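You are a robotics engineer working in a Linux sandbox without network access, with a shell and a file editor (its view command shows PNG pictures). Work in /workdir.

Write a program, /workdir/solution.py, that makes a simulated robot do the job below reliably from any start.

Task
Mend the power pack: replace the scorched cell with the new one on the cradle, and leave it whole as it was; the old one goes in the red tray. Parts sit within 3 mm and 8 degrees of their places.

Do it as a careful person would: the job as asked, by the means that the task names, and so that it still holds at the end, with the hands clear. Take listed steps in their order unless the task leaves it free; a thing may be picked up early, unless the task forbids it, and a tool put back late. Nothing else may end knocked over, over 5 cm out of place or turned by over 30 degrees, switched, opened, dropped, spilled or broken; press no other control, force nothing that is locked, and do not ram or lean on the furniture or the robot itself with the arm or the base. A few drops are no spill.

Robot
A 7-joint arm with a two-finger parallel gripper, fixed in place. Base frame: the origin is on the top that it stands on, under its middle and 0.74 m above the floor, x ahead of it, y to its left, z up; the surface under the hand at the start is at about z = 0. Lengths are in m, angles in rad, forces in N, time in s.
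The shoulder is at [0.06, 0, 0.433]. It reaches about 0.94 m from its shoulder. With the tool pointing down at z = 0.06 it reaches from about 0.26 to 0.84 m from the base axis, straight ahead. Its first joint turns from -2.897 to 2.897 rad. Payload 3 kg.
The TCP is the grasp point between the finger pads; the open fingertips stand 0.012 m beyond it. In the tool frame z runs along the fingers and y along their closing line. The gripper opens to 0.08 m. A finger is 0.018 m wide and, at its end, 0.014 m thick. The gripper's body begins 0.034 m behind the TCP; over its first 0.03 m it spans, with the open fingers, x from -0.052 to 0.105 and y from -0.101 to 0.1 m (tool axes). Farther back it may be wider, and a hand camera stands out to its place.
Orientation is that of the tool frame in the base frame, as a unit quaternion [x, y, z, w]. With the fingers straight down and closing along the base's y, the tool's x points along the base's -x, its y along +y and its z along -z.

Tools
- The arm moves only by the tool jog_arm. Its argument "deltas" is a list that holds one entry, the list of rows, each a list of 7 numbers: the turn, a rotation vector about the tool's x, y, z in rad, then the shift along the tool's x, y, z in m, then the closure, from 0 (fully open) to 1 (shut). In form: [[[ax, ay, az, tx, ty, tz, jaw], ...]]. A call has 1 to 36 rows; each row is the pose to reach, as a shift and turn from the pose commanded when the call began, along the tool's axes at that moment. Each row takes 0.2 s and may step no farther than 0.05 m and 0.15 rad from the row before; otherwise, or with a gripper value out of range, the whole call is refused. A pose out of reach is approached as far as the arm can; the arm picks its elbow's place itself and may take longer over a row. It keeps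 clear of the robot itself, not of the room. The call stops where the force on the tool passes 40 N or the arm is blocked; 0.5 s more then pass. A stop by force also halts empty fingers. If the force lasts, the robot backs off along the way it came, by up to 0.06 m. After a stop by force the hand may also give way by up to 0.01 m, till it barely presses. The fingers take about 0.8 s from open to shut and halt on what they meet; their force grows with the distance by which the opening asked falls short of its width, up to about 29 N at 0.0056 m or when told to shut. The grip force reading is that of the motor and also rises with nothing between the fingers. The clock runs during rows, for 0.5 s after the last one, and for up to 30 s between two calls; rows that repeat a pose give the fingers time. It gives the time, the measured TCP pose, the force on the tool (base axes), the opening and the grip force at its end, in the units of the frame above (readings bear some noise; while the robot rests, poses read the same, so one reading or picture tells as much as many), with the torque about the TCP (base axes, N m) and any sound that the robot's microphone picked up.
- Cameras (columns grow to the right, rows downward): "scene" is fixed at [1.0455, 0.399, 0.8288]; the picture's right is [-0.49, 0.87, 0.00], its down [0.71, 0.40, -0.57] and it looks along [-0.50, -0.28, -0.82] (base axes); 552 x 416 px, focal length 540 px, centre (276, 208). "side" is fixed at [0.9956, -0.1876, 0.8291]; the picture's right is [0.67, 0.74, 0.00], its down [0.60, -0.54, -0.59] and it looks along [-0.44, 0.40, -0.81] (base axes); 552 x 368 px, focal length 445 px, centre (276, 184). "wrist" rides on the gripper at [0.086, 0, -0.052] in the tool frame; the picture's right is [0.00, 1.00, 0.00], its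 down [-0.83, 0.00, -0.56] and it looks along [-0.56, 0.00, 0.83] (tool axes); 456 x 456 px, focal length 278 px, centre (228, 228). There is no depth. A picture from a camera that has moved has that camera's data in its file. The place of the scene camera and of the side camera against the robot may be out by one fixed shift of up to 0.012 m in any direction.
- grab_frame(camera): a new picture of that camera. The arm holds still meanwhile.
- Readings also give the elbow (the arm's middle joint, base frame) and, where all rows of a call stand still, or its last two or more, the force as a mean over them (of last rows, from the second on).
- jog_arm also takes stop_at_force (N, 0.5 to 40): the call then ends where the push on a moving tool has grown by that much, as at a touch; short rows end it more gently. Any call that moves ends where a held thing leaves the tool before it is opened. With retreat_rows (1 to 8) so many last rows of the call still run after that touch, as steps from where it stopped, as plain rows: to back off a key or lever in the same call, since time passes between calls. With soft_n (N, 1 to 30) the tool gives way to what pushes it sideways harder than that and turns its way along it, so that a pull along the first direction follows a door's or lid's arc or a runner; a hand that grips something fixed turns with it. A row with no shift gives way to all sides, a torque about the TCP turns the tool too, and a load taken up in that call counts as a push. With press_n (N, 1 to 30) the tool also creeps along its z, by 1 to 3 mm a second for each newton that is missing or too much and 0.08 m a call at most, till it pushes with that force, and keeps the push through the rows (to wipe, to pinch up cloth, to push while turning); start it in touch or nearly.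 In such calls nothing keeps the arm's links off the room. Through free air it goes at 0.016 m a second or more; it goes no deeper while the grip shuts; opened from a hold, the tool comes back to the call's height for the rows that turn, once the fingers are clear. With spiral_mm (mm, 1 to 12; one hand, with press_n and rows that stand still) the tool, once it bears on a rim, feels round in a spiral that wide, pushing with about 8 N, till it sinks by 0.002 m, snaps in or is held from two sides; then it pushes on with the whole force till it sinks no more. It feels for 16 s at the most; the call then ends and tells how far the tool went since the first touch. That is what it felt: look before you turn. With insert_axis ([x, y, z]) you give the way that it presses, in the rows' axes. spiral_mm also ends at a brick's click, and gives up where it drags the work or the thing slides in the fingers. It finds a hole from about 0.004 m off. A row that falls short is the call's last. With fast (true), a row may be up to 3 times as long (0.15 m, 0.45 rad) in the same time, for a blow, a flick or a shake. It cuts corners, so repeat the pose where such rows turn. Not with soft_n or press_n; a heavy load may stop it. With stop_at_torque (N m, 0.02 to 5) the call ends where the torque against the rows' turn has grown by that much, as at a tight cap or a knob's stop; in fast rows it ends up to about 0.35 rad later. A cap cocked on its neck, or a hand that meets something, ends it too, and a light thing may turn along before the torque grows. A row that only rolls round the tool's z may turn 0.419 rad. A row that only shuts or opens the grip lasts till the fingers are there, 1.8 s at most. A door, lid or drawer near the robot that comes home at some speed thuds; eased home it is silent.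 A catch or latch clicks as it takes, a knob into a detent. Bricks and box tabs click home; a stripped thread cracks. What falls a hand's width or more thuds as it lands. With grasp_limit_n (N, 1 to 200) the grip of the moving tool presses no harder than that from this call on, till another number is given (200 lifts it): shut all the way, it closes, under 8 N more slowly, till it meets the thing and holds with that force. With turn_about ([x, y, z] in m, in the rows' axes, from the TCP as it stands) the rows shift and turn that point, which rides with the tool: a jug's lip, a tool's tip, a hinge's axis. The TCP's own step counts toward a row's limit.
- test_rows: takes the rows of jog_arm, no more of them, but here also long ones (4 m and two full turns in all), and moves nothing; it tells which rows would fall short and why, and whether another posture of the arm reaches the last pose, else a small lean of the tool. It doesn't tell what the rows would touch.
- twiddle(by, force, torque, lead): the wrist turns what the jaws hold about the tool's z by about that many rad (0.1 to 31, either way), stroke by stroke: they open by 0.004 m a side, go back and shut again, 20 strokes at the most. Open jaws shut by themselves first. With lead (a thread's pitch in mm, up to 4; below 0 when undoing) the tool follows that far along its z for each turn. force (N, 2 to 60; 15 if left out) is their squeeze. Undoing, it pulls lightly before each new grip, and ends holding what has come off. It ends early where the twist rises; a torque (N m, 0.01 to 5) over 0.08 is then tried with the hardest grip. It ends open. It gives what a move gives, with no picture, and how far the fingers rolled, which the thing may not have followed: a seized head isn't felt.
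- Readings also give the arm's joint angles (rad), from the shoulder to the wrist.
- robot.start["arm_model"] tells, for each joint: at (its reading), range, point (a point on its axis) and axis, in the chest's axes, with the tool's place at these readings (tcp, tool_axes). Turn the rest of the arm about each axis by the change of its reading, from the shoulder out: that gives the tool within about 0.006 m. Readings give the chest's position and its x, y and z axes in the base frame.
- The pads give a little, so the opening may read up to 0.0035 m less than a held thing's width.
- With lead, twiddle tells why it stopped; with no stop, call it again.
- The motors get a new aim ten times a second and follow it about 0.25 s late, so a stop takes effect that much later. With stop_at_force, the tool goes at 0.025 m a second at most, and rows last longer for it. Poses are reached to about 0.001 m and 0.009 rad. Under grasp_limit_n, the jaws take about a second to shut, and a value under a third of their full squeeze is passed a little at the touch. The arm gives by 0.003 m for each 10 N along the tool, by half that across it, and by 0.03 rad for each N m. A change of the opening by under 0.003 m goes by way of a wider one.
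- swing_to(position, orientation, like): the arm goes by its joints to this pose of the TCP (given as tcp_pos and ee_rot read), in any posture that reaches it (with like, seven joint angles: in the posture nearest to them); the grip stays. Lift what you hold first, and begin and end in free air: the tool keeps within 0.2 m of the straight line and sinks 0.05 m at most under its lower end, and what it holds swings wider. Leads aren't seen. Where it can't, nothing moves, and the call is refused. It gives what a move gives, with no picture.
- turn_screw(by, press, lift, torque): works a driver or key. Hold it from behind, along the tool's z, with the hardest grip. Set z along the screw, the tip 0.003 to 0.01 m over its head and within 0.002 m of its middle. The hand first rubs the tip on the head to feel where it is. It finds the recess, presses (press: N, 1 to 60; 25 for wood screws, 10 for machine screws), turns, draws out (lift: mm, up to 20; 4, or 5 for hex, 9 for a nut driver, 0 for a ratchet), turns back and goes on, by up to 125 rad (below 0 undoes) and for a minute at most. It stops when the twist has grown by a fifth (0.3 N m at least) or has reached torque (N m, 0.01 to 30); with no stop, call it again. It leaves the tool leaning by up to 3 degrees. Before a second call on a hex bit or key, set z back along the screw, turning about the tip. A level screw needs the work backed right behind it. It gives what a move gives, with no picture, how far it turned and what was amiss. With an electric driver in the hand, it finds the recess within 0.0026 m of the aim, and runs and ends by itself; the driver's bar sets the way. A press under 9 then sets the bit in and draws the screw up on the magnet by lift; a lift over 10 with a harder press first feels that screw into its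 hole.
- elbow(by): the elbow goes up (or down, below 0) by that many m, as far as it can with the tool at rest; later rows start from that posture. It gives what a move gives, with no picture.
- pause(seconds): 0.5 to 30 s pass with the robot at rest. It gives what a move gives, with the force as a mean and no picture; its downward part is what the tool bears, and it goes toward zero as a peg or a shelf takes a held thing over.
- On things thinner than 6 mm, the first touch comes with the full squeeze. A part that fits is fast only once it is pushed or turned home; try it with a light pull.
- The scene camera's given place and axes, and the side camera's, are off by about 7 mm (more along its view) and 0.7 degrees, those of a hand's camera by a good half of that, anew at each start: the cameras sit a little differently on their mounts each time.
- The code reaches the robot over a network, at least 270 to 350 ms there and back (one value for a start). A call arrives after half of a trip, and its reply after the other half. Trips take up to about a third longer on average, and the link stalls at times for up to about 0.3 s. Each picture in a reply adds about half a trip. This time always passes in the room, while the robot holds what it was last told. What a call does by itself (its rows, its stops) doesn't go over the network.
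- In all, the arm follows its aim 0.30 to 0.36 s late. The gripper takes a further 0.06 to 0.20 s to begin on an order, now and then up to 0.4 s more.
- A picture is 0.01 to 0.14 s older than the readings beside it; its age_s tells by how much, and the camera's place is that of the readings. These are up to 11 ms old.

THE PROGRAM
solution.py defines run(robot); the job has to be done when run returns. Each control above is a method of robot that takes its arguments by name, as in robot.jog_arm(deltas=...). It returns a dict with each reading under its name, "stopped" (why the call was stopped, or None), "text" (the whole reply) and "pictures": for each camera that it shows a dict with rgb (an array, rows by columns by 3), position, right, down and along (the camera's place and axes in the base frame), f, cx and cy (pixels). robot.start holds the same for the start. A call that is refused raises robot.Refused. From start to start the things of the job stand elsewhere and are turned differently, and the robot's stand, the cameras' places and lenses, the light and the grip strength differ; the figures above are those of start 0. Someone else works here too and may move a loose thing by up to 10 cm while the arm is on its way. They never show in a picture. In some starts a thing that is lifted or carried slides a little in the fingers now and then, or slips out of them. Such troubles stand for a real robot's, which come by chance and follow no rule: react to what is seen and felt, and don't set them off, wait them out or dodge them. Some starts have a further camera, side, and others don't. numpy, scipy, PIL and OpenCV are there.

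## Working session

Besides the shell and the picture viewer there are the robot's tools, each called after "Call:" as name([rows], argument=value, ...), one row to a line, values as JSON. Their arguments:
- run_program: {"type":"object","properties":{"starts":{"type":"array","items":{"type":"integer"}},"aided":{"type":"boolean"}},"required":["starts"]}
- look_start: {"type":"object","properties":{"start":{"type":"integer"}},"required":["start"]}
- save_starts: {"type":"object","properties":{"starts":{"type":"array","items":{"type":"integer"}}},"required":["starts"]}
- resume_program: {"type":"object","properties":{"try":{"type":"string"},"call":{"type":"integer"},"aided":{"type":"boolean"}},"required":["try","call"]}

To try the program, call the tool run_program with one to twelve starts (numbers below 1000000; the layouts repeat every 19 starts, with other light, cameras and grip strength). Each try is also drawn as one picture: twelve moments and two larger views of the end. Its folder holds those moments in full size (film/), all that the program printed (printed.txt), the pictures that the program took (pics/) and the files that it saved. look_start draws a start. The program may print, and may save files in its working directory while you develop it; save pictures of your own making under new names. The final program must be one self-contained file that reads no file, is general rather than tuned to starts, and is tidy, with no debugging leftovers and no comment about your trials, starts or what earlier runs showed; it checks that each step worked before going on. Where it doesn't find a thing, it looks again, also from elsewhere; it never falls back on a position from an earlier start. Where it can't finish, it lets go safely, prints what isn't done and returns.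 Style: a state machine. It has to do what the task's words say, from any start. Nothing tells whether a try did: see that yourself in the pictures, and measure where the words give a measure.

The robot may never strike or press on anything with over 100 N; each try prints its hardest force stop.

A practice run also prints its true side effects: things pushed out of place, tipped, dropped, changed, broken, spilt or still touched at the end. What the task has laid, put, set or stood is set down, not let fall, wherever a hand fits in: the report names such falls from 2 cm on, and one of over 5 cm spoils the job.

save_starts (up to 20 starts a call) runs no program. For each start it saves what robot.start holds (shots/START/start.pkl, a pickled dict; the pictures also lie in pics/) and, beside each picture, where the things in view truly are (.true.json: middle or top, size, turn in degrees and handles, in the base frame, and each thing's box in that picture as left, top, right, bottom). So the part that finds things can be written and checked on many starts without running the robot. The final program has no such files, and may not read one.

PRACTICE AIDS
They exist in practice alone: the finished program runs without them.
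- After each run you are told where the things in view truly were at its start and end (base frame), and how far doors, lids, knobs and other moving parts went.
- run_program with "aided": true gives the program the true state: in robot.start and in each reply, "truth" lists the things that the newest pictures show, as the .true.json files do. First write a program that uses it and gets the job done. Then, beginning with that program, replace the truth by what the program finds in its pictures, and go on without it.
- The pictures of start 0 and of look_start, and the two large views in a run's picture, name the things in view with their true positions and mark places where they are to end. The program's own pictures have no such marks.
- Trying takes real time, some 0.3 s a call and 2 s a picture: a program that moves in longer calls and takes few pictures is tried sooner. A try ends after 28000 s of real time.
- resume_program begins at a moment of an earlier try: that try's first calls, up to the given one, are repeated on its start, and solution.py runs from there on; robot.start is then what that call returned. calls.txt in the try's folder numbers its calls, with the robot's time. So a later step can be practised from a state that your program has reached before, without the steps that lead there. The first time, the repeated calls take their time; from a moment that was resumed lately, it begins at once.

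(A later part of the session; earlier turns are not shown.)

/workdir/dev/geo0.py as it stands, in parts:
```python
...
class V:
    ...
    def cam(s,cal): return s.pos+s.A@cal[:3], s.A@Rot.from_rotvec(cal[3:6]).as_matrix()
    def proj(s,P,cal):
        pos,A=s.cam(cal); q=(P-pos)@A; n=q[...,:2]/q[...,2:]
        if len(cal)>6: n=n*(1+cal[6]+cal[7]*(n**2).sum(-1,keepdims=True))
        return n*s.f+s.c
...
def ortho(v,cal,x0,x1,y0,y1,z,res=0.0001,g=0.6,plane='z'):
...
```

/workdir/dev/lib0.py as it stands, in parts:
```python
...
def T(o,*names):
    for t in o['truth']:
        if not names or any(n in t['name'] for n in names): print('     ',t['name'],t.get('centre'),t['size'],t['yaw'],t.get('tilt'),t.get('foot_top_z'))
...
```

```bash
cd /workdir; cat dev/geo0.py; cat dev/geo1.py; cat dev/maps.py; cat dev/mont.py; cat shots/0/pics/*wrist*.true.json | head -150
```

```text
import pickle,cv2,numpy as np,math
from scipy.spatial.transform import Rotation as Rot
from scipy.optimize import least_squares
class V:
    def __init__(s,f):
        d=pickle.load(open(f,'rb')); p=d['pic']; s.name=f; s.d=d
        s.im=p['rgb'].astype('f4'); s.pos=np.array(p['position']); s.A=Rot.from_matrix(np.c_[p['right'],p['down'],p['along']]).as_matrix(); s.f=p['f']; s.c=np.array([p['cx'],p['cy']])-0.5
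    def cam(s,cal): return s.pos+s.A@cal[:3], s.A@Rot.from_rotvec(cal[3:6]).as_matrix()
    def proj(s,P,cal):
        pos,A=s.cam(cal); q=(P-pos)@A; n=q[...,:2]/q[...,2:]
        if len(cal)>6: n=n*(1+cal[6]+cal[7]*(n**2).sum(-1,keepdims=True))
        return n*s.f+s.c
def measure(v,cal,segs,rng,chunk=14):
    """segs: list of (a,b) 3d; returns idx,t,uv,normal,strength"""
    out=[]
    for i,(a,b) in enumerate(segs):
        t=np.linspace(0,1,400); P=a+np.outer(t,b-a); pos,A=v.cam(cal); ok=((P-pos)@A)[:,2]>0.01; uv=v.proj(P,cal); ok&=(uv>6).all(1)&(uv<450).all(1)
        ok&=~((uv[:,1]>305)&(np.abs(uv[:,0]-228)>v.d.get('gap',100)))
        if ok.sum()<3: continue
        t,uv=t[ok],uv[ok]; s=np.r_[0,np.cumsum(np.minimum(np.linalg.norm(np.diff(uv,axis=0),axis=1),8))]
        n=max(1,int((s[-1]-4)//chunk))
        if s[-1]<8: continue
        for k in range(n):
            sc=2+(s[-1]-4)*(k+.5)/n; tc=np.interp(sc,s,t); c=v.proj(a+tc*(b-a),cal); d=v.proj(a+(tc+1e-3)*(b-a),cal)-c; d/=np.linalg.norm(d); nn=np.array([-d[1],d[0]])
            L=(s[-1]-4)/n; al=np.linspace(-L/2,L/2,12); ac=np.arange(-rng-1,rng+1.01,0.25)
            G=(c+al[:,None,None]*d+ac[None,:,None]*nn).astype('f4')
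            pr=cv2.remap(v.im,G[...,0],G[...,1],cv2.INTER_CUBIC).mean(0)
            g=np.linalg.norm(pr[4:]-pr[:-4],axis=1); x=ac[2:-2]; j=np.argmax(g*np.exp(-.5*(x/rng)**2)); 
            while 0<j<len(g)-1 and max(g[j-1],g[j+1])>g[j]: j+=1 if g[j+1]>g[j-1] else -1
            if j in(0,len(g)-1) or g[j]<5: continue
            o=x[j]+0.25*0.5*(g[j-1]-g[j+1])/(g[j-1]-2*g[j]+g[j+1]-1e-9)
            out.append((i,tc,c+o*nn,nn,g[j]))
    return out
def rect(x0,x1,y0,y1,z):
    c=np.array([[x0,y0,z],[x1,y0,z],[x1,y1,z],[x0,y1,z]]); return [(c[i],c[(i+1)%4]) for i in range(4)]
def ortho(v,cal,x0,x1,y0,y1,z,res=0.0001,g=0.6,plane='z'):
    X,Y=np.meshgrid(np.arange(x0,x1,res),np.arange(y1,y0,-res))
    P={'z':np.dstack([X,Y,0*X+z]),'y':np.dstack([X,0*X+z,Y]),'x':np.dstack([0*X+z,X,Y])}[plane]
    uv=v.proj(P+O,cal).astype('f4'); im=cv2.remap(v.im,uv[...,0],uv[...,1],cv2.INTER_CUBIC); im=(255*(np.clip(im,0,255)/255)**g).astype('u1')[:,:,::-1].copy()
    for m in range(math.ceil(x0*1000),int(x1*1000)+1):
        u=int(round((m/1000-x0)/res)); cv2.line(im,(u,0),(u,10 if m%5==0 else 4),(0,255,255),1)
        if m%10==0: cv2.putText(im,str(m),(u-10,24),0,0.4,(0,255,255),1)
    for m in range(math.ceil(y0*1000),int(y1*1000)+1):
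        u=int(round((y1-m/1000)/res)); cv2.line(im,(0,u),(10 if m%5==0 else 4,u),(0,255,255),1)
        if m%10==0: cv2.putText(im,str(m),(12,u+4),0,0.4,(0,255,255),1)
    return im
O=np.array([0.5,0.135,0])
from geo0 import *
vs=[V(f'../runs/003_start0/a{i}.pkl') for i in range(7)]+[V('../runs/004_start0/g0.pkl')]
segs=[(a+O,b+O) for a,b in rect(-.151,.151,-.02,.02,.049)]
cal=np.zeros(6)
for it,rng in enumerate([14,12,8,5,3,2,2]):
    if it==6: cal=np.r_[cal,0,0]
    M=[measure(v,cal,segs,rng) for v in vs]
    def res(c):
        r=[(v.proj(segs[i][0]+t*(segs[i][1]-segs[i][0]),c)-uv)@n for v,m in zip(vs,M) for i,t,uv,n,g in m]
        return np.array(r)
    s=least_squares(res,cal,loss='cauchy',f_scale=max(0.3,rng/6),x_scale=1e-3); cal=s.x; r=res(cal); print(rng,np.round(cal*1000,2),len(r),np.median(np.abs(r)),np.percentile(np.abs(r),90))
    if it==5: np.save('cal0.npy',cal)
import pickle,json,cv2,numpy as np,math,glob
def truth(s):
    T={}
    for f in glob.glob(f'../shots/{s}/pics/*.true.json'):
        for t in json.load(open(f))['things']: T[t['name']]=t
    return T
if __name__=='__main__':
  ims=[]
  for s in range(19):
    d=pickle.load(open(f'../shots/{s}/start.pkl','rb')); T=truth(s)
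    c=np.array(T['battery cover']['centre'][:2]); a=math.radians(T['battery cover']['yaw']); ex=np.array([math.cos(a),math.sin(a)]); ey=np.array([-ex[1],ex[0]])
    loc=lambda p:np.round([(np.array(p[:2])-c)@ex,(np.array(p[:2])-c)@ey],3)
    print(s,'base',loc([0.06,0]),'cell',loc(T['cell']['centre']),(T['cell']['yaw']-T['battery cover']['yaw'])%360,'r',round(np.hypot(T['cell']['centre'][0]-0.06,T['cell']['centre'][1]),3),'leaf',(loc(T['leaflet']['centre']),(T['leaflet']['yaw']-T['battery cover']['yaw']+180)%360-180) if 'leaflet' in T else None,'cradle',loc(T['cradle']['centre']) if 'cradle' in T else None)
    u,v=np.meshgrid(np.arange(-0.45,0.55,0.0028),np.arange(0.4,-0.5,-0.0028))
    P=np.dstack([c[0]+u*ex[0]+v*ey[0],c[1]+u*ex[1]+v*ey[1],0*u])
    p=d['pictures']['side' if s in(7,11) else 'scene']; q=P-p['position']; z=q@p['along']
    im=cv2.remap(p['rgb'][:,:,::-1],(q@p['right']/z*p['f']+p['cx']).astype('f4'),(q@p['down']/z*p['f']+p['cy']).astype('f4'),1)
    im=(255*(im/255.)**0.7).astype('u1')
    cv2.putText(im,str(s),(5,25),0,0.9,(0,255,255),2); ims.append(im)
  ims.append(ims[0]*0)
  cv2.imwrite('../pics/a.png',np.vstack([np.hstack(ims[i*5:i*5+5]) for i in range(4)]))
import sys,cv2,numpy as np
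# mont.py out cols scale files...
out,cols,sc=sys.argv[1],int(sys.argv[2]),float(sys.argv[3])
ims=[]
import os
g=float(os.environ.get('G',1))
for f in sys.argv[4:]:
    im=cv2.imread(f)
    if g!=1: im=(255*(im/255.)**g).astype(np.uint8)
    im=cv2.resize(im,None,fx=sc,fy=sc,interpolation=cv2.INTER_CUBIC if sc>1 else cv2.INTER_AREA)
    cv2.putText(im,f.split('/')[-1][:-4],(5,18),0,0.6,(0,255,255),1); ims.append(im)
H=max(i.shape[0] for i in ims);W=max(i.shape[1] for i in ims)
ims=[cv2.copyMakeBorder(i,0,H-i.shape[0],0,W-i.shape[1],0) for i in ims]
while len(ims)%cols: ims.append(ims[0]*0)
cv2.imwrite('/workdir/pics/'+out+'.png',np.vstack([np.hstack(ims[i:i+cols]) for i in range(0,len(ims),cols)]))
{"time_s": 0.0, "things": [{"name": "cell", "centre": [0.318, -0.06, 0.009], "size": [0.065, 0.018, 0.018], "yaw": 108.0, "tilt": 0, "foot_top_z": [0.0, 0.018]}, {"name": "battery cover", "centre": [0.5, 0.135, 0.032], "size": [0.302, 0.04, 0.034], "yaw": 180.0, "tilt": 0, "foot_top_z": [0.015, 0.049], "box": [36, 0, 143, 247]}, {"name": "scrap", "top": [0.795, 0.135, 0.004], "size": [0.134, 0.114], "yaw": 180.0}, {"name": "cradle", "centre": [0.22, 0.15, 0.008], "size": [0.096, 0.064, 0.015], "yaw": 180.0, "tilt": 0, "foot_top_z": [0.0, 0.015]}]}
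```

```bash
cd /workdir; ls runs/003_start0 runs/004_start0 runs/005_start0 runs/006_start0 runs/007_start0 | tr '\n' ' '; G=0.7 python3 dev/mont.py m0 3 1.1 start0/pics/000_scene.png start0/pics/000_side.png start0/pics/000_wrist.png; G=0.7 python3 dev/mont.py m1 4 0.9 runs/003_start0/a[0-6].png runs/004_start0/g0.png
```

```text
runs/003_start0: a0.pkl a0.png a1.pkl a1.png a2.pkl a2.png a3.pkl a3.png a4.pkl a4.png a5.pkl a5.png a6.pkl a6.png calls.txt film film.png l0.pkl l0.png l1.pkl l1.png l2.pkl l2.png l3.pkl l3.png l4.pkl l4.png l5.pkl l5.png pics printed.txt solution.py  runs/004_start0: a0.pkl a0.png a1.pkl a1.png a2.pkl a2.png b0.pkl b0.png b1.pkl b1.png b2.pkl b2.png c0.pkl c0.png calls.txt film film.png g0.pkl g0.png g1.pkl g1.png g2.pkl g2.png g3.pkl g3.png g3s.pkl g3s.png pics printed.txt solution.py  runs/005_start0: a0.pkl a0.png a1.pkl a1.png a2.pkl a2.png b0.pkl b0.png b1.pkl b1.png b2.pkl b2.png calls.txt film film.png g0.pkl g0.png g1.pkl g1.png h0.pkl h0.png h1.pkl h1.png i0.pkl i0.png i1.pkl i1.png pics printed.txt r0.pkl r0.png r1.pkl r1.png r2.pkl r2.png r3.pkl r3.png solution.py  runs/006_start0: calls.txt film film.png g0.pkl g0.png g1.pkl g1.png g2.pkl g2.png g3.pkl g3.png g4.pkl g4.png n0.pkl n0.png n1.pkl n1.png n2.pkl n2.png n3.pkl n3.png n4.pkl n4.png pics printed.txt solution.py  runs/007_start0: c0.pkl c0.png c1.pkl c1.png calls.txt d0.pkl d0.png d1.pkl d1.png e0.pkl e0.png e1.pkl e1.png f0.pkl f0.png f1.pkl f1.png film film.png g0.pkl g0.png g1.pkl g1.png pics printed.txt r0.pkl r0.png r1.pkl r1.png r2.pkl r2.png r3.pkl r3.png solution.py v0.pkl v0.png v1.pkl v1.png v2.pkl v2.png v3.pkl v3.png v4.pkl v4.png 
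```

View /workdir/pics/m0.png

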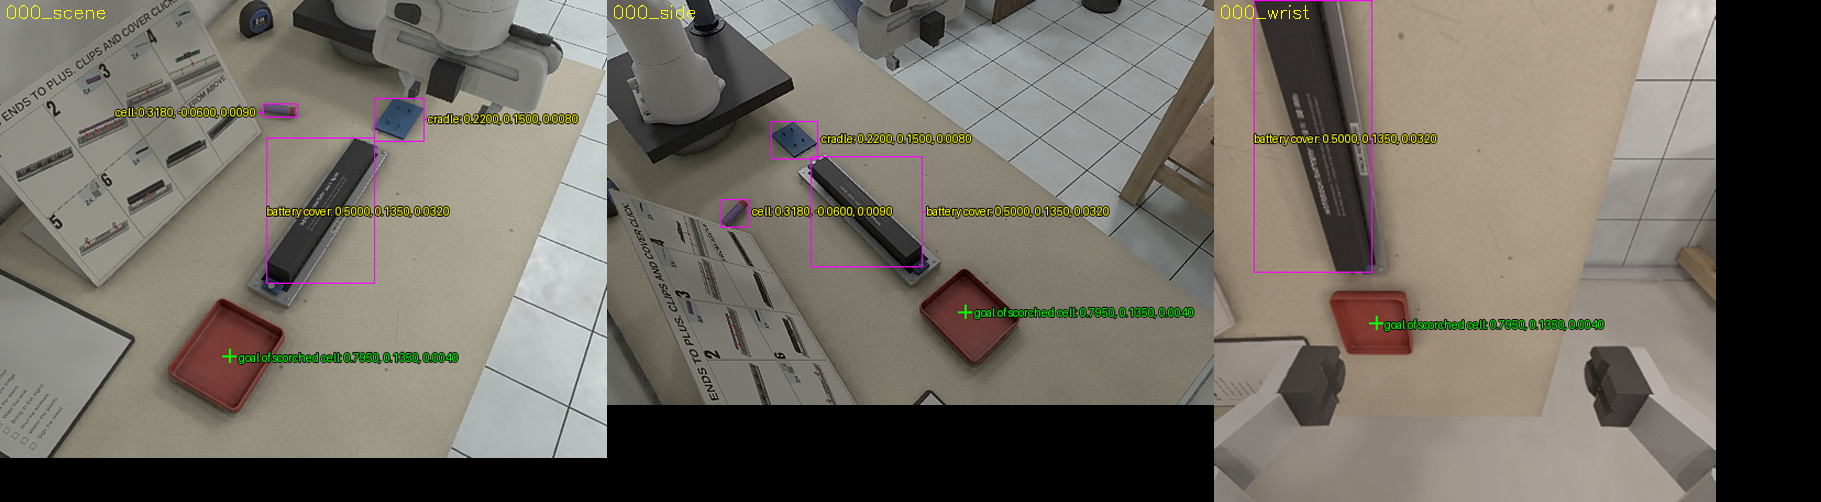

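View /workdir/pics/m1.png

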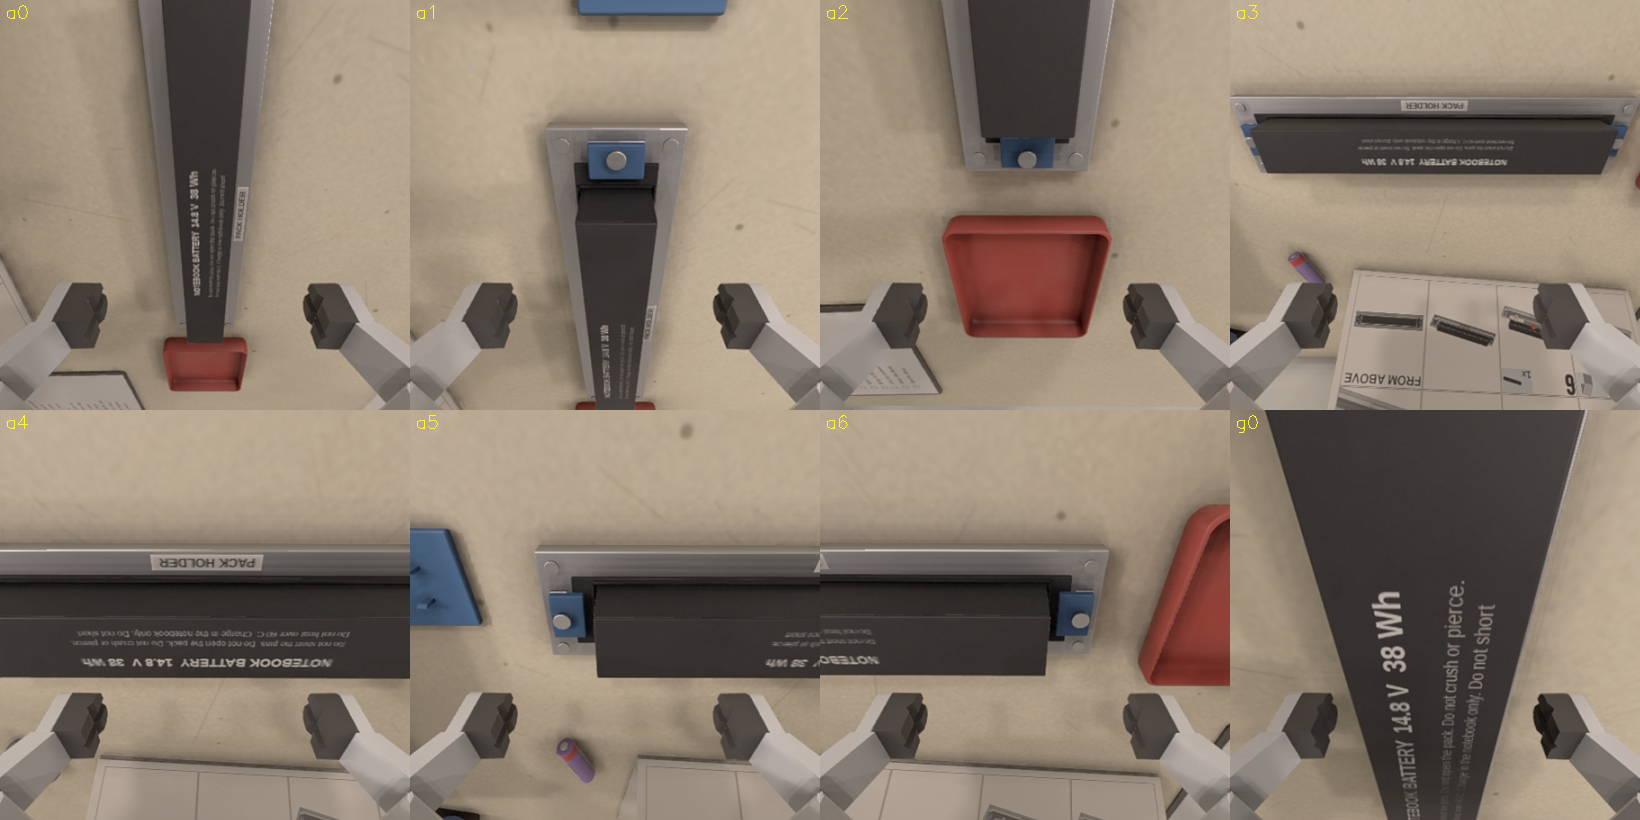

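```bash
cd /workdir; G=0.7 python3 dev/mont.py m0 4 1.0 runs/004_start0/{g1,g2,g3,a0,a1,a2,b0,b1,b2,c0}.png runs/005_start0/{g0,g1}.png; G=0.7 python3 dev/mont.py m1 4 1.0 runs/005_start0/{h0,h1,i0,i1,r0,r1,r2,r3,a0,a1,b0,b1}.png
```

```text
(no output)
```

View /workdir/pics/m0.png

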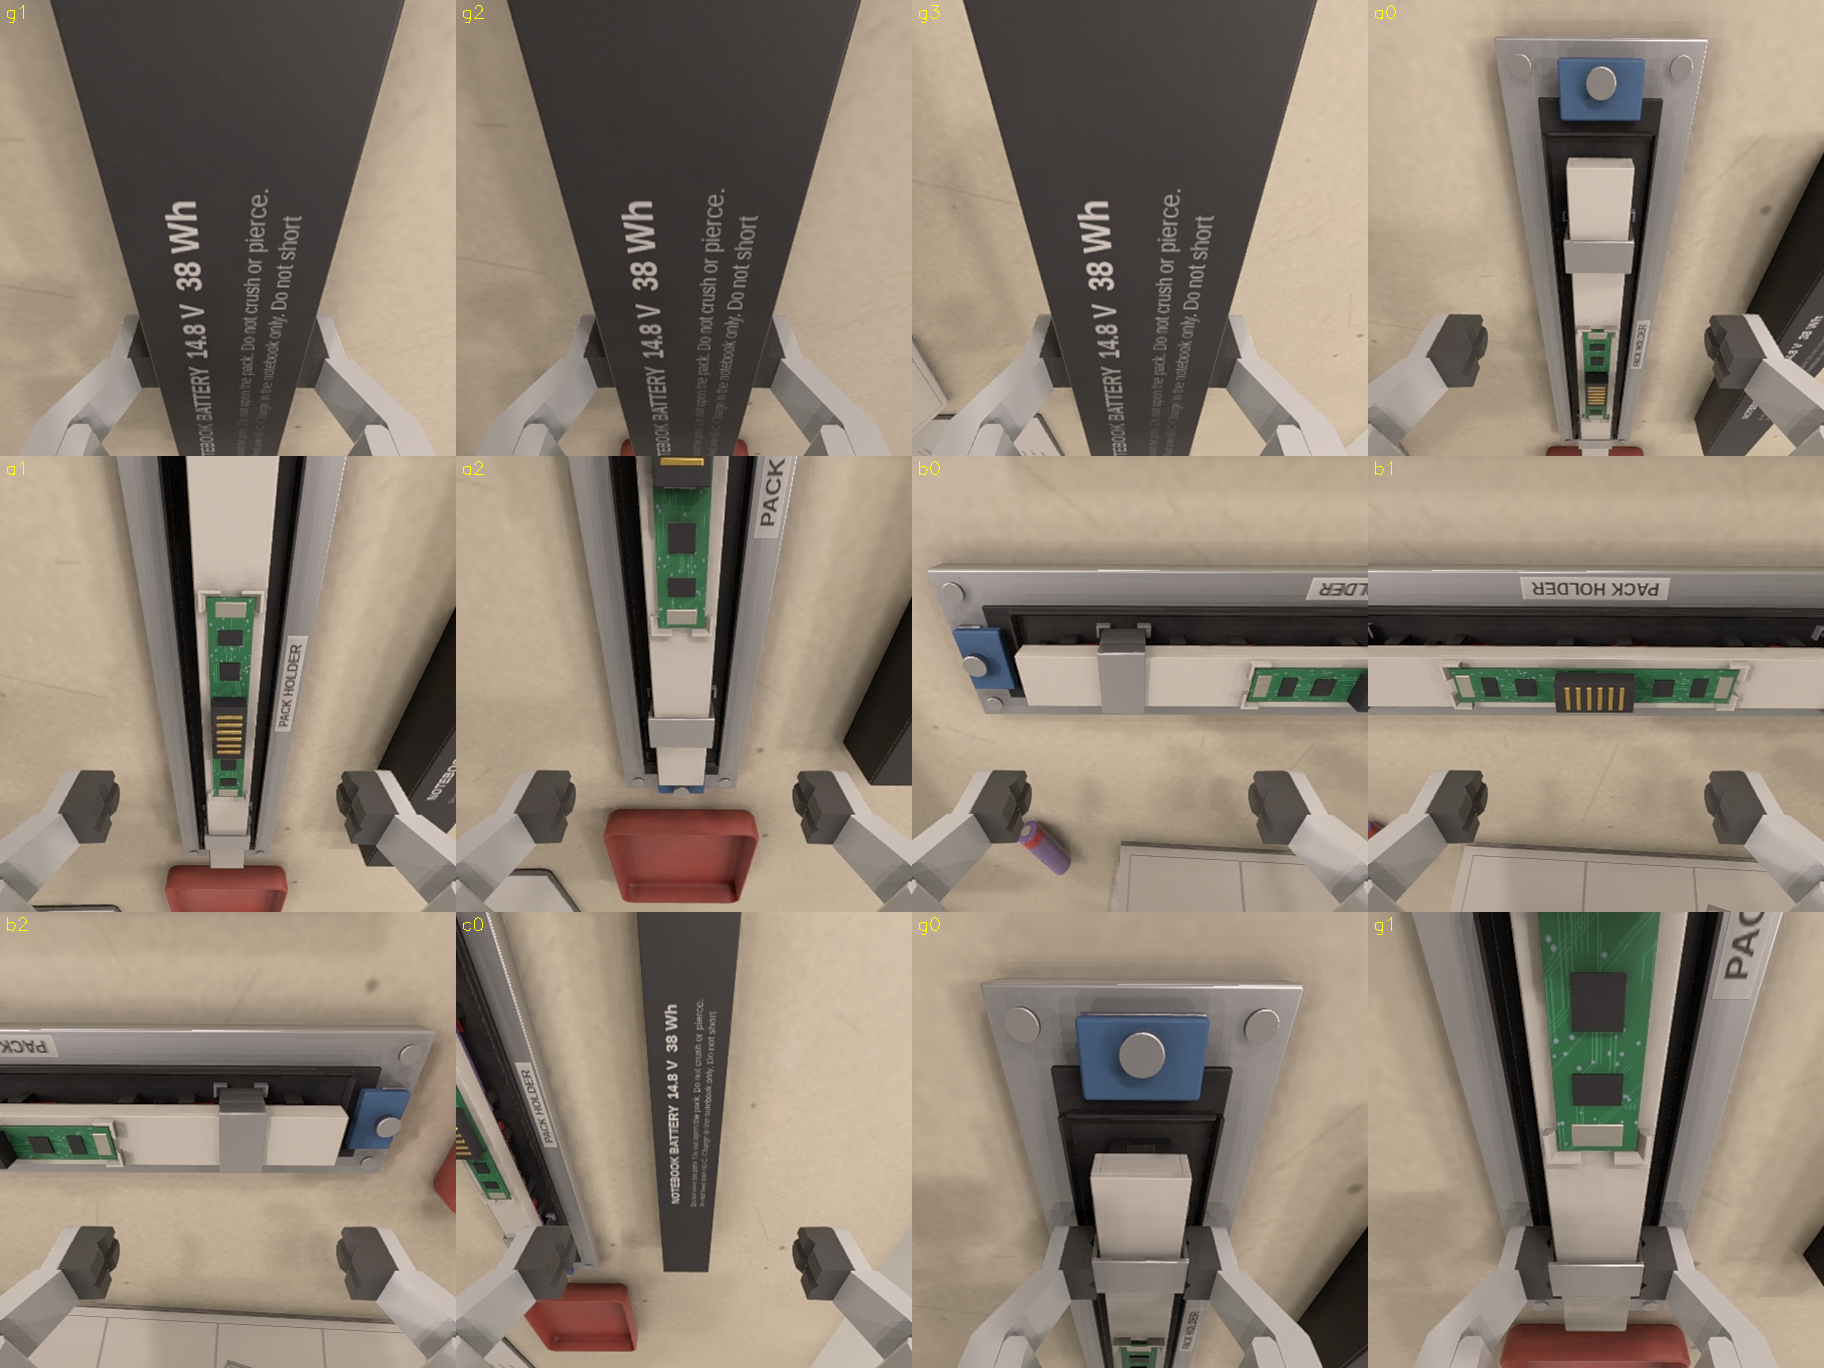

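View /workdir/pics/m1.png

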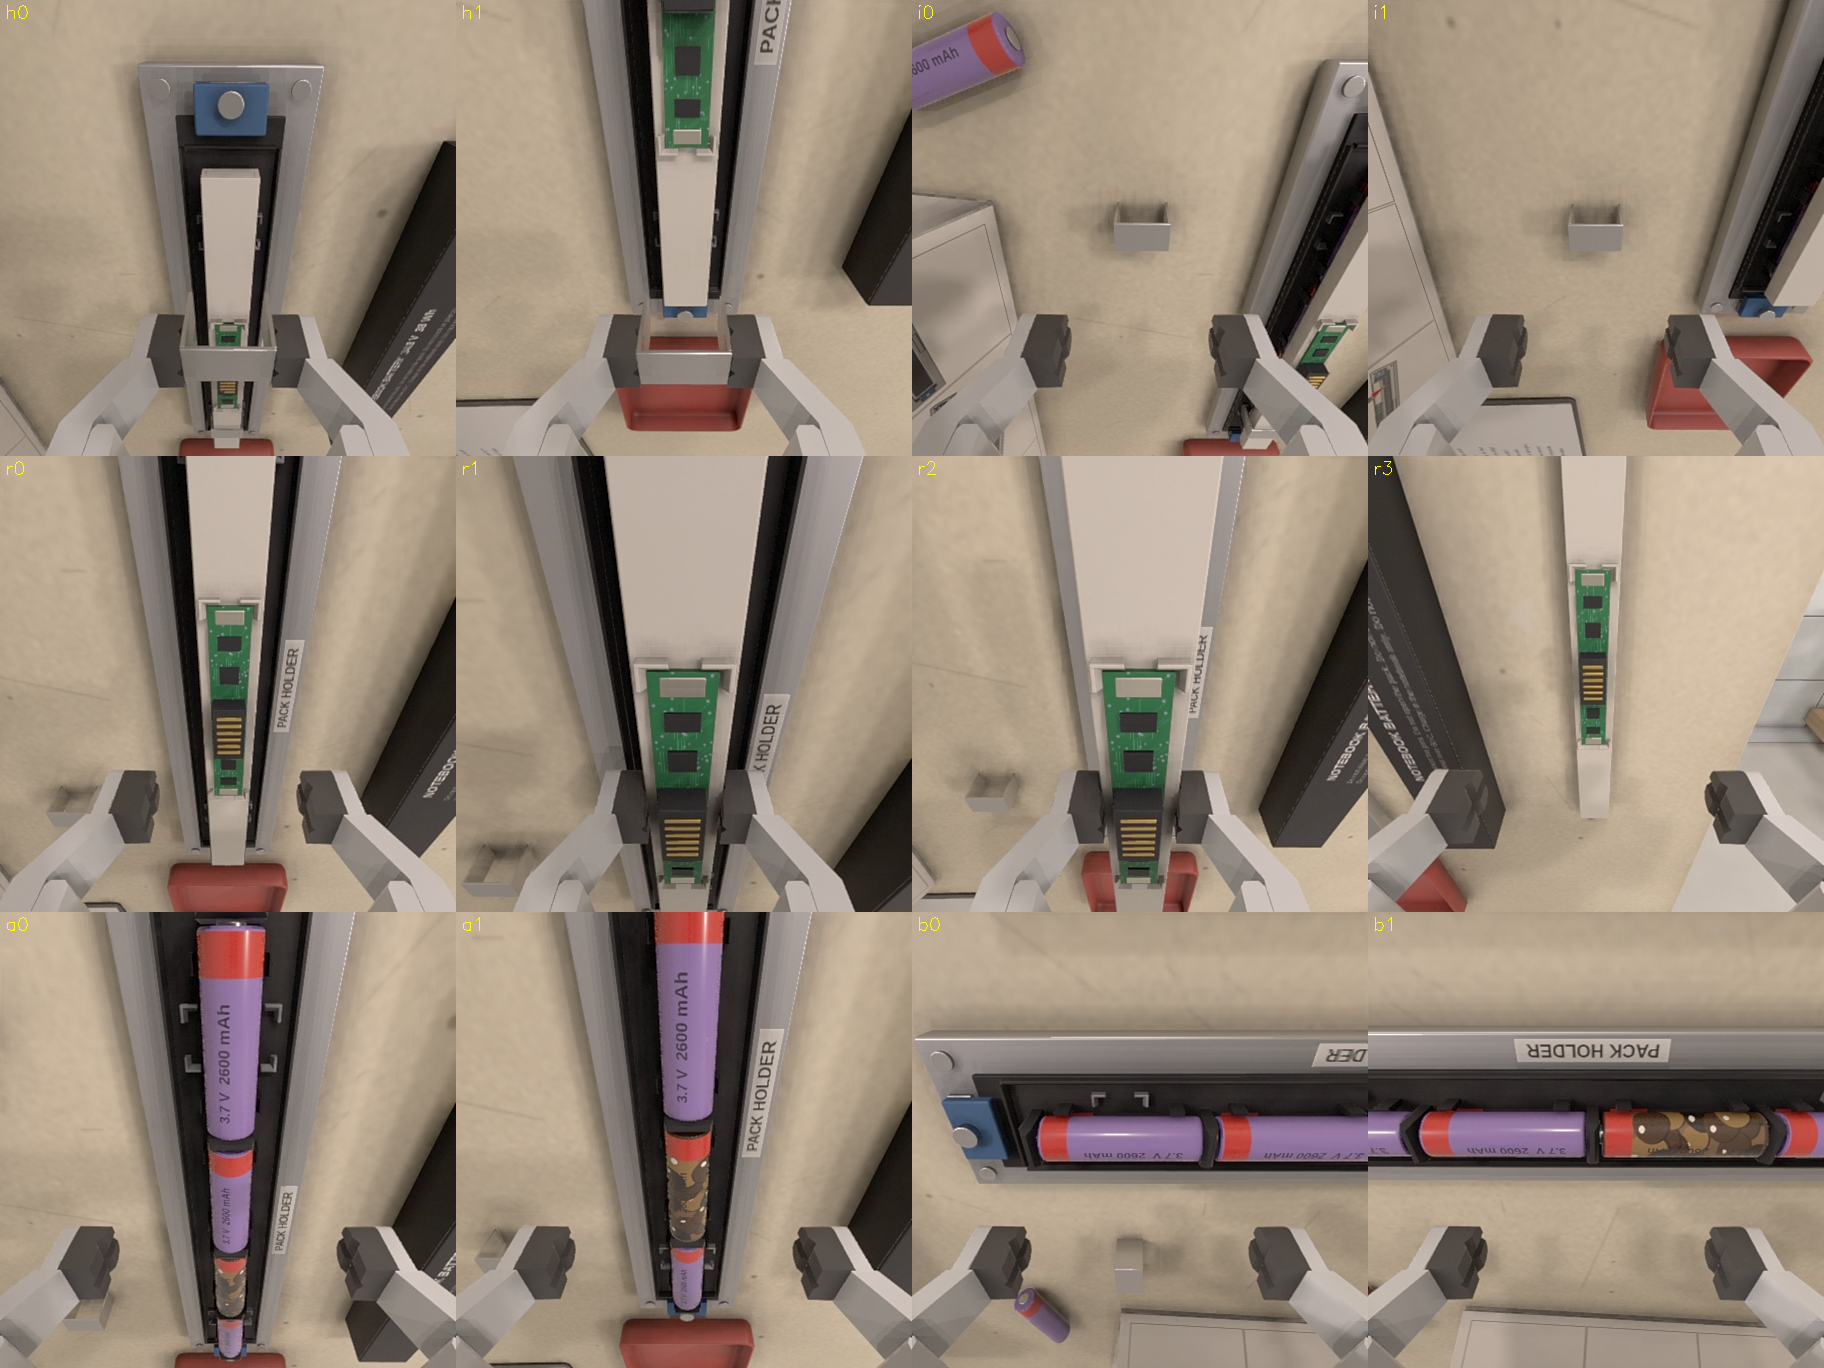

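```bash
cd /workdir/dev; cat > geo2.py <<'E'
from geo0 import *
cal=np.load('cal0.npy')
R='../runs/'
# world x = -pack x for start 0 ; look at the robot-side end
ims=[]
for f,z in [('005_start0/g0',0.008),('005_start0/g0',0.015),('005_start0/g0',0.021),('003_start0/a5',0.008),('003_start0/a5',0.015),('003_start0/a5',0.021)]:
    v=V(R+f+'.pkl'); im=ortho(v,cal,-0.195,-0.125,-0.045,0.045,z,res=0.00012); cv2.putText(im,f'{f} {z}',(60,60),0,0.6,(0,255,255),1); ims.append(im)
cv2.imwrite('../pics/a.png',np.vstack([np.hstack(ims[:3]),np.hstack(ims[3:])]))
E
python3 geo2.py
```

```text
(no output)
```

View /workdir/pics/a.png

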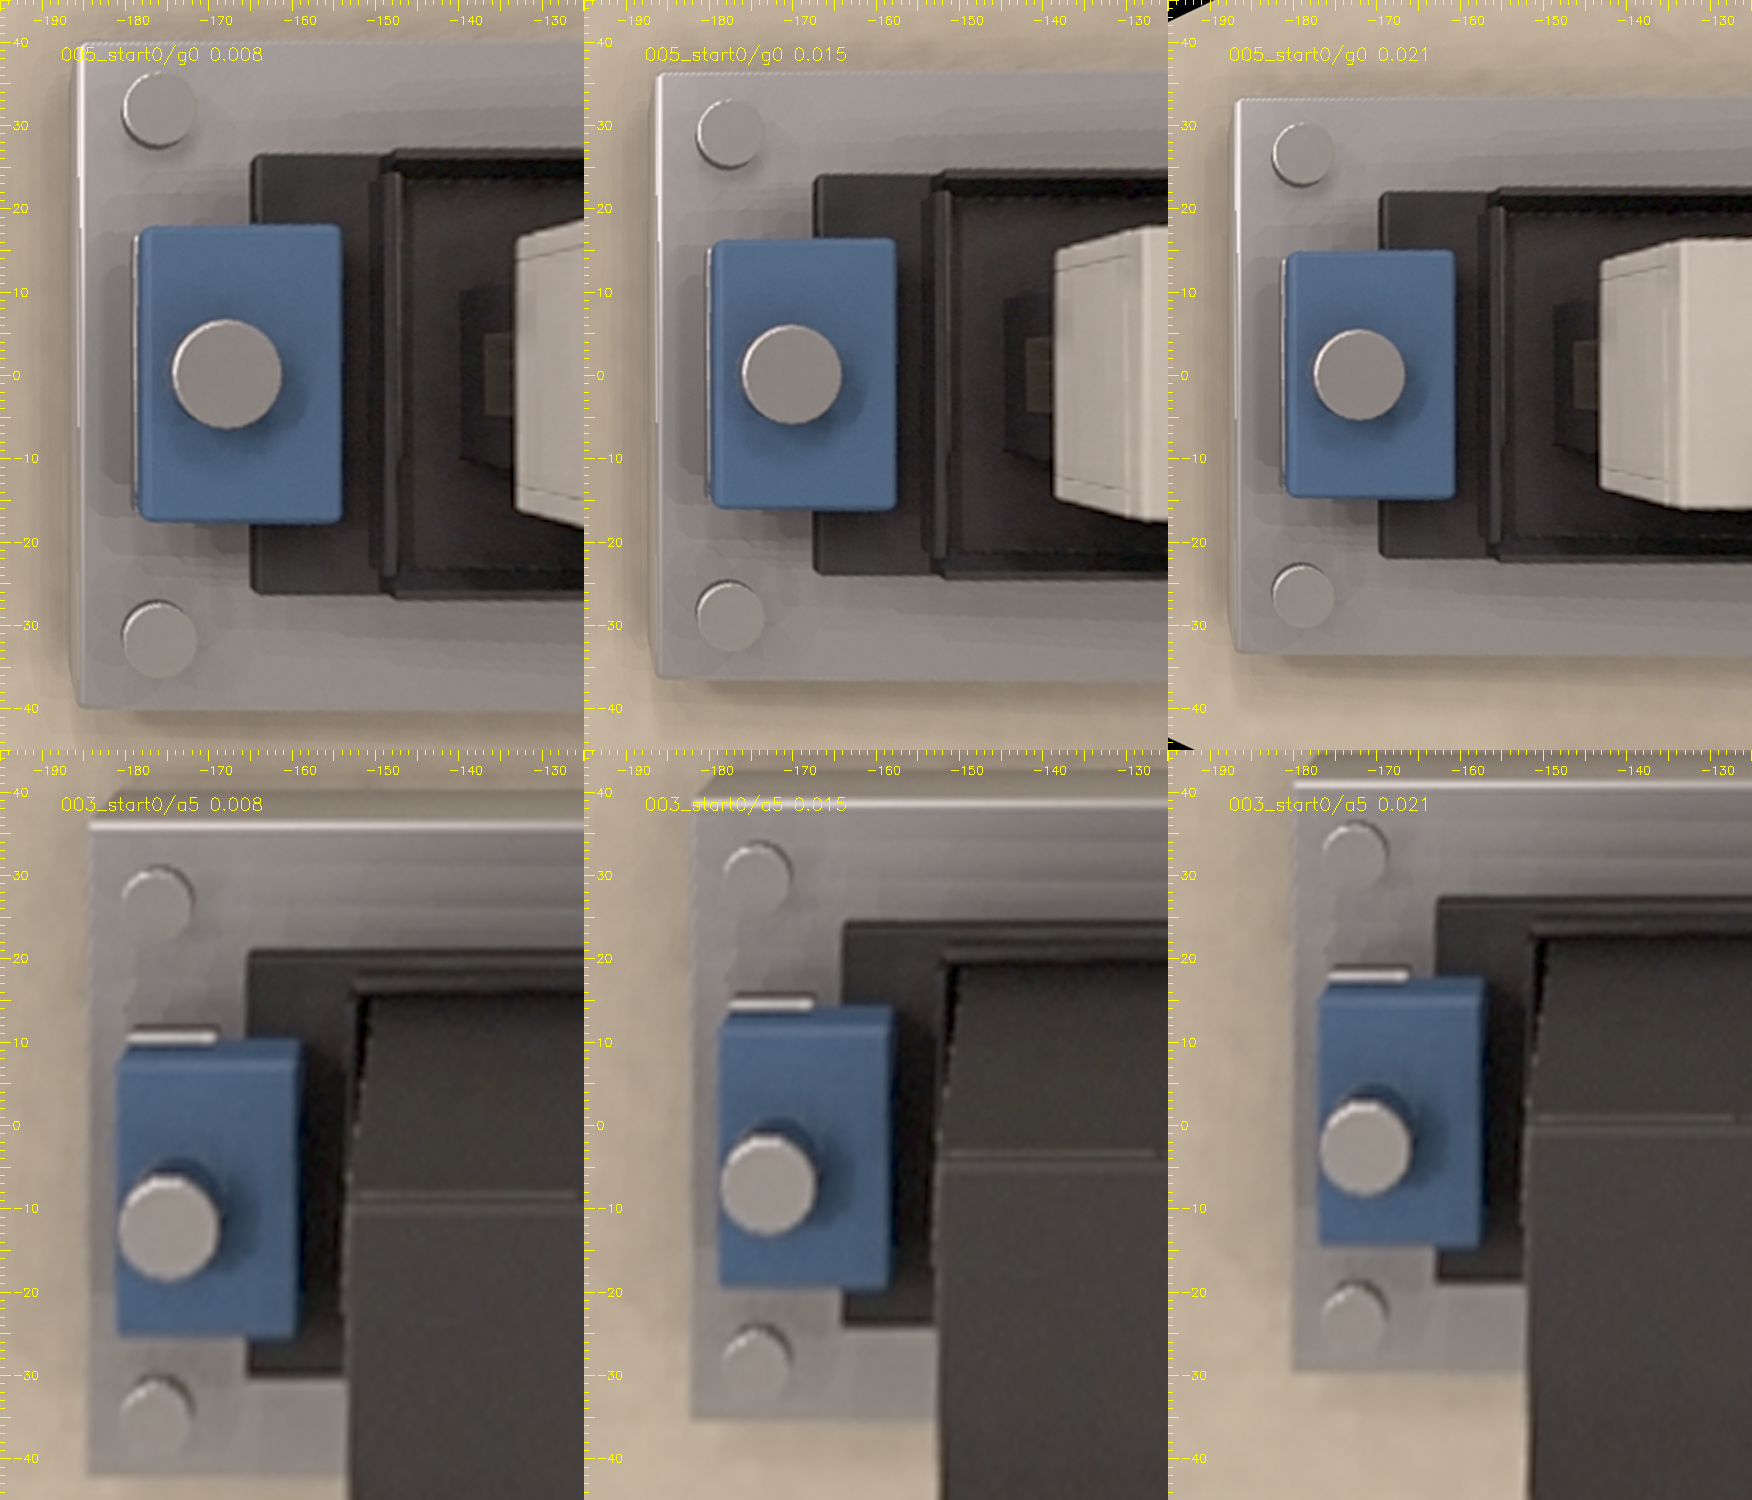

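```bash
cd /workdir/dev; cat > geo3.py <<'E'
from geo0 import *
import glob
cal=np.load('cal0.npy')
obs=[]
for f in sorted(glob.glob('../runs/00[3-7]_start0/*.pkl')):
    v=V(f)
    if v.im.shape[0]!=456: continue
    im=v.im; b=np.log((im[...,2]+3)/(im[...,0]+3)); blue=((b>0.3)&(im[...,1]>im[...,0])).astype('u1')
    cs,h=cv2.findContours(blue,cv2.RETR_CCOMP,cv2.CHAIN_APPROX_NONE)
    for c,hh in zip(cs,h[0] if h is not None else []):
        if hh[3]<0 or len(c)<25: continue
        e=cv2.fitEllipse(c); 
        for sg in(-1,1):
            p=v.proj(O+[sg*.171,0,.024],cal)
            if np.hypot(*(p-e[0]))<15:
                x,y,w,hgt=cv2.boundingRect(c); sub=im[y-2:y+hgt+2,x-2:x+w+2,0]; m=np.zeros(im.shape[:2],'u1'); cv2.drawContours(m,[c],0,1,-1); m=cv2.dilate(m,np.ones((3,3)))[y-2:y+hgt+2,x-2:x+w+2]
                lo,hi=np.percentile(sub,15),np.median(sub[m>0]); wt=np.clip((sub-lo)/(hi-lo)*2-0.5,0,1)*m; Y,X=np.mgrid[y-2:y+hgt+2,x-2:x+w+2]
                obs.append((v,sg,np.array([(wt*X).sum(),(wt*Y).sum()])/wt.sum()))
def res(q): return np.array([v.proj(O+[q[6]+sg*q[7],q[8]+sg*q[9],q[10]],q[:6])-uv for v,sg,uv in obs])
q=np.r_[cal,0,.171,0,0,.024]
s=least_squares(lambda q:res(q).ravel(),q,x_scale=1e-3,loss='cauchy',f_scale=.5); print(np.round(s.x*1000,2)); print(np.round(np.sqrt(np.diag(np.linalg.inv(s.jac.T@s.jac)))*300,2))
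for (v,sg,uv),r,r0 in zip(obs,res(s.x),res(q)): print(v.name[8:],sg,np.round(uv),np.round(r,2),np.round(r0,2),np.round(v.pos,3))
E
python3 geo3.py
```

```text
[-13.32 -13.21   2.79  -7.67  -3.72   3.95 -35.84 146.32 181.62 196.11
  15.86]Traceback (most recent call last):
  File "/workdir/dev/geo3.py", line 21, in <module>
    s=least_squares(lambda q:res(q).ravel(),q,x_scale=1e-3,loss='cauchy',f_scale=.5); print(np.round(s.x*1000,2)); print(np.round(np.sqrt(np.diag(np.linalg.inv(s.jac.T@s.jac)))*300,2))
                                                                                                                                                  ~~~~~~~~~~~~~^^^^^^^^^^^^^^^
    ainv = _umath_linalg.inv(a, signature=signature)
    raise LinAlgError("Singular matrix")
numpy.linalg.LinAlgError: Singular matrix
```

```bash
cd /workdir/dev; python3 - <<'E'
from geo0 import *
import glob
cal=np.load('cal0.npy')
for f in ['003_start0/a1','003_start0/a2','003_start0/a5','003_start0/a6','004_start0/a0','004_start0/b0','004_start0/b2','005_start0/g0','005_start0/h0','005_start0/b0']:
    v=V('../runs/'+f+'.pkl'); im=v.im
    b=np.log((im[...,2]+3)/(im[...,0]+3)); blue=((b>0.3)&(im[...,1]>im[...,0])).astype('u1')
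    cs,h=cv2.findContours(blue,cv2.RETR_CCOMP,cv2.CHAIN_APPROX_NONE)
    print(f,np.round(v.pos,3),[np.round(v.proj(O+[sg*.171,0,.024],cal)).tolist() for sg in(-1,1)],[(len(c),np.round(c[:,0].mean(0)).tolist()) for c,hh in zip(cs,h[0]) if hh[3]>=0 and len(c)>15])
E
```

```text
003_start0/a1 [0.273 0.133 0.144] [[229.0, 181.0], [228.0, 448.0]] [(66, [229.0, 178.0])]
003_start0/a2 [0.613 0.133 0.154] [[219.0, 1760.0], [230.0, 177.0]] []
003_start0/a5 [0.359 0.221 0.143] [[167.0, 235.0], [813.0, 236.0]] []
003_start0/a6 [0.64  0.22  0.144] [[-361.0, 231.0], [283.0, 233.0]] []
004_start0/a0 [0.314 0.132 0.13 ] [[233.0, 90.0], [227.0, 449.0]] [(96, [233.0, 83.0])]
004_start0/b0 [0.401 0.198 0.13 ] [[63.0, 210.0], [828.0, 213.0]] []
004_start0/b2 [0.601 0.2   0.13 ] [[-389.0, 210.0], [380.0, 214.0]] []
005_start0/g0 [0.308 0.134 0.086] [[229.0, 153.0], [226.0, 509.0]] [(136, [230.0, 142.0])]
005_start0/h0 [0.305 0.132 0.142] [[231.0, 111.0], [226.0, 439.0]] [(83, [231.0, 105.0])]
005_start0/b0 [0.403 0.2   0.122] [[53.0, 225.0], [865.0, 225.0]] []
```

```bash
cd /workdir/dev; cat > geo3.py <<'E'
from geo0 import *
import glob
cal=np.load('cal0.npy')
obs=[]
for f in sorted(glob.glob('../runs/00[3-7]_start0/*.pkl')):
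    v=V(f)
    if v.im.shape[0]!=456: continue
    im=v.im; b=np.log((im[...,2]+3)/(im[...,0]+3)); blue=((b>0.3)&(im[...,1]>im[...,0])).astype('u1')
    for sg in(-1,1):
        P=O+[sg*.172,0,.024]; p=v.proj(P,cal); pos,A=v.cam(cal); d=((P-pos)@A)[2]
        if not(15<p[0]<440 and 15<p[1]<330 and 0<d<0.17): continue
        X,Y=np.meshgrid(np.arange(-.012,.012,.0002),np.arange(-.012,.012,.0002)); uv=v.proj(P+np.dstack([X,Y,0*X]),cal).astype('f4')
        r=cv2.remap(im[...,0].copy(),uv[...,0],uv[...,1],cv2.INTER_LINEAR)
        if cv2.remap(blue,uv[...,0],uv[...,1],0).mean()<0.25: continue
        yy,xx=np.mgrid[-30:31,-30:31]; rr=np.hypot(xx,yy); k=(((rr<25)&(rr>20))*1.0-((rr>=25)&(rr<29.3))).astype('f4'); k-=k[k!=0].mean()*(k!=0)
        m=cv2.filter2D(np.clip(r,0,np.median(r[50:70,50:70])),-1,k)[30:-30,30:-30]; j,i=np.unravel_index(m.argmax(),m.shape)
        obs.append((v,sg,uv[j+30,i+30]))
def res(q): return np.array([v.proj(O+[q[6]+sg*q[7],q[8]+sg*q[9],q[10]],q[:6])-uv for v,sg,uv in obs])
q=np.r_[cal,0,.172,0,0,.024]
s=least_squares(lambda q:res(q).ravel(),q,x_scale=1e-3,loss='cauchy',f_scale=.5); print(np.round(s.x*1000,2)); print(np.round(np.sqrt(np.diag(np.linalg.inv(s.jac.T@s.jac)))*300,2))
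for (v,sg,uv),r,r0 in zip(obs,res(s.x),res(q)): print(v.name[8:],sg,np.round(uv),np.round(r,2),np.round(r0,2),np.round(v.pos,3))
E
python3 geo3.py
```

```text
[ 2.0000e-01 -8.5400e+00  1.4100e+01 -1.1430e+01 -2.4600e+00 -2.8600e+00
  5.1000e-01  1.7195e+02 -1.1500e+00 -7.0000e-02  9.2200e+00]
[ 0.3   7.46 10.95  1.39  2.36  1.83  0.09  0.1   0.09  0.12 13.22]
003_start0/a1.pkl -1 [229. 178.] [-0.32  0.06] [-0.44  1.58] [0.273 0.133 0.144]
003_start0/a2.pkl 1 [230. 177.] [-0.14 -0.09] [-0.01  1.46] [0.613 0.133 0.154]
003_start0/a5.pkl -1 [168. 235.] [-0.17 -0.15] [-2.69 -0.31] [0.359 0.221 0.143]
003_start0/a6.pkl 1 [289. 234.] [-0.   -0.79] [-3.57 -1.23] [0.64  0.22  0.144]
004_start0/a0.pkl -1 [233.  83.] [ 0.1  -0.06] [-0.07  3.9 ] [0.314 0.132 0.13 ]
004_start0/b0.pkl -1 [ 62. 210.] [0.07 0.19] [-1.65  0.38] [0.401 0.198 0.13 ]
004_start0/b2.pkl 1 [387. 215.] [ 0.16 -0.08] [-5.2 -0.4] [0.601 0.2   0.13 ]
005_start0/b0.pkl -1 [ 53. 225.] [-0.01  0.07] [-1.87 -0.  ] [0.403 0.2   0.122]
005_start0/b2.pkl 1 [396. 224.] [-0.07  0.16] [-6.03 -0.4 ] [0.603 0.199 0.122]
005_start0/g0.pkl -1 [229. 144.] [-0.02  0.04] [-0.04  4.37] [0.308 0.134 0.086]
005_start0/h0.pkl -1 [231. 105.] [0.11 0.2 ] [-0.04  3.25] [0.305 0.132 0.142]
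007_start0/d0.pkl -1 [226. 115.] [0.01 1.04] [0.02 4.73] [0.307 0.134 0.115]
007_start0/e0.pkl -1 [228. 141.] [-0.03  0.04] [0.01 4.45] [0.309 0.134 0.086]
007_start0/f0.pkl -1 [228. 141.] [-0.05 -0.89] [0.01 3.55] [0.309 0.134 0.086]
007_start0/g0.pkl -1 [227. 102.] [ 0.26 -0.1 ] [0.01 2.95] [0.308 0.135 0.133]
```

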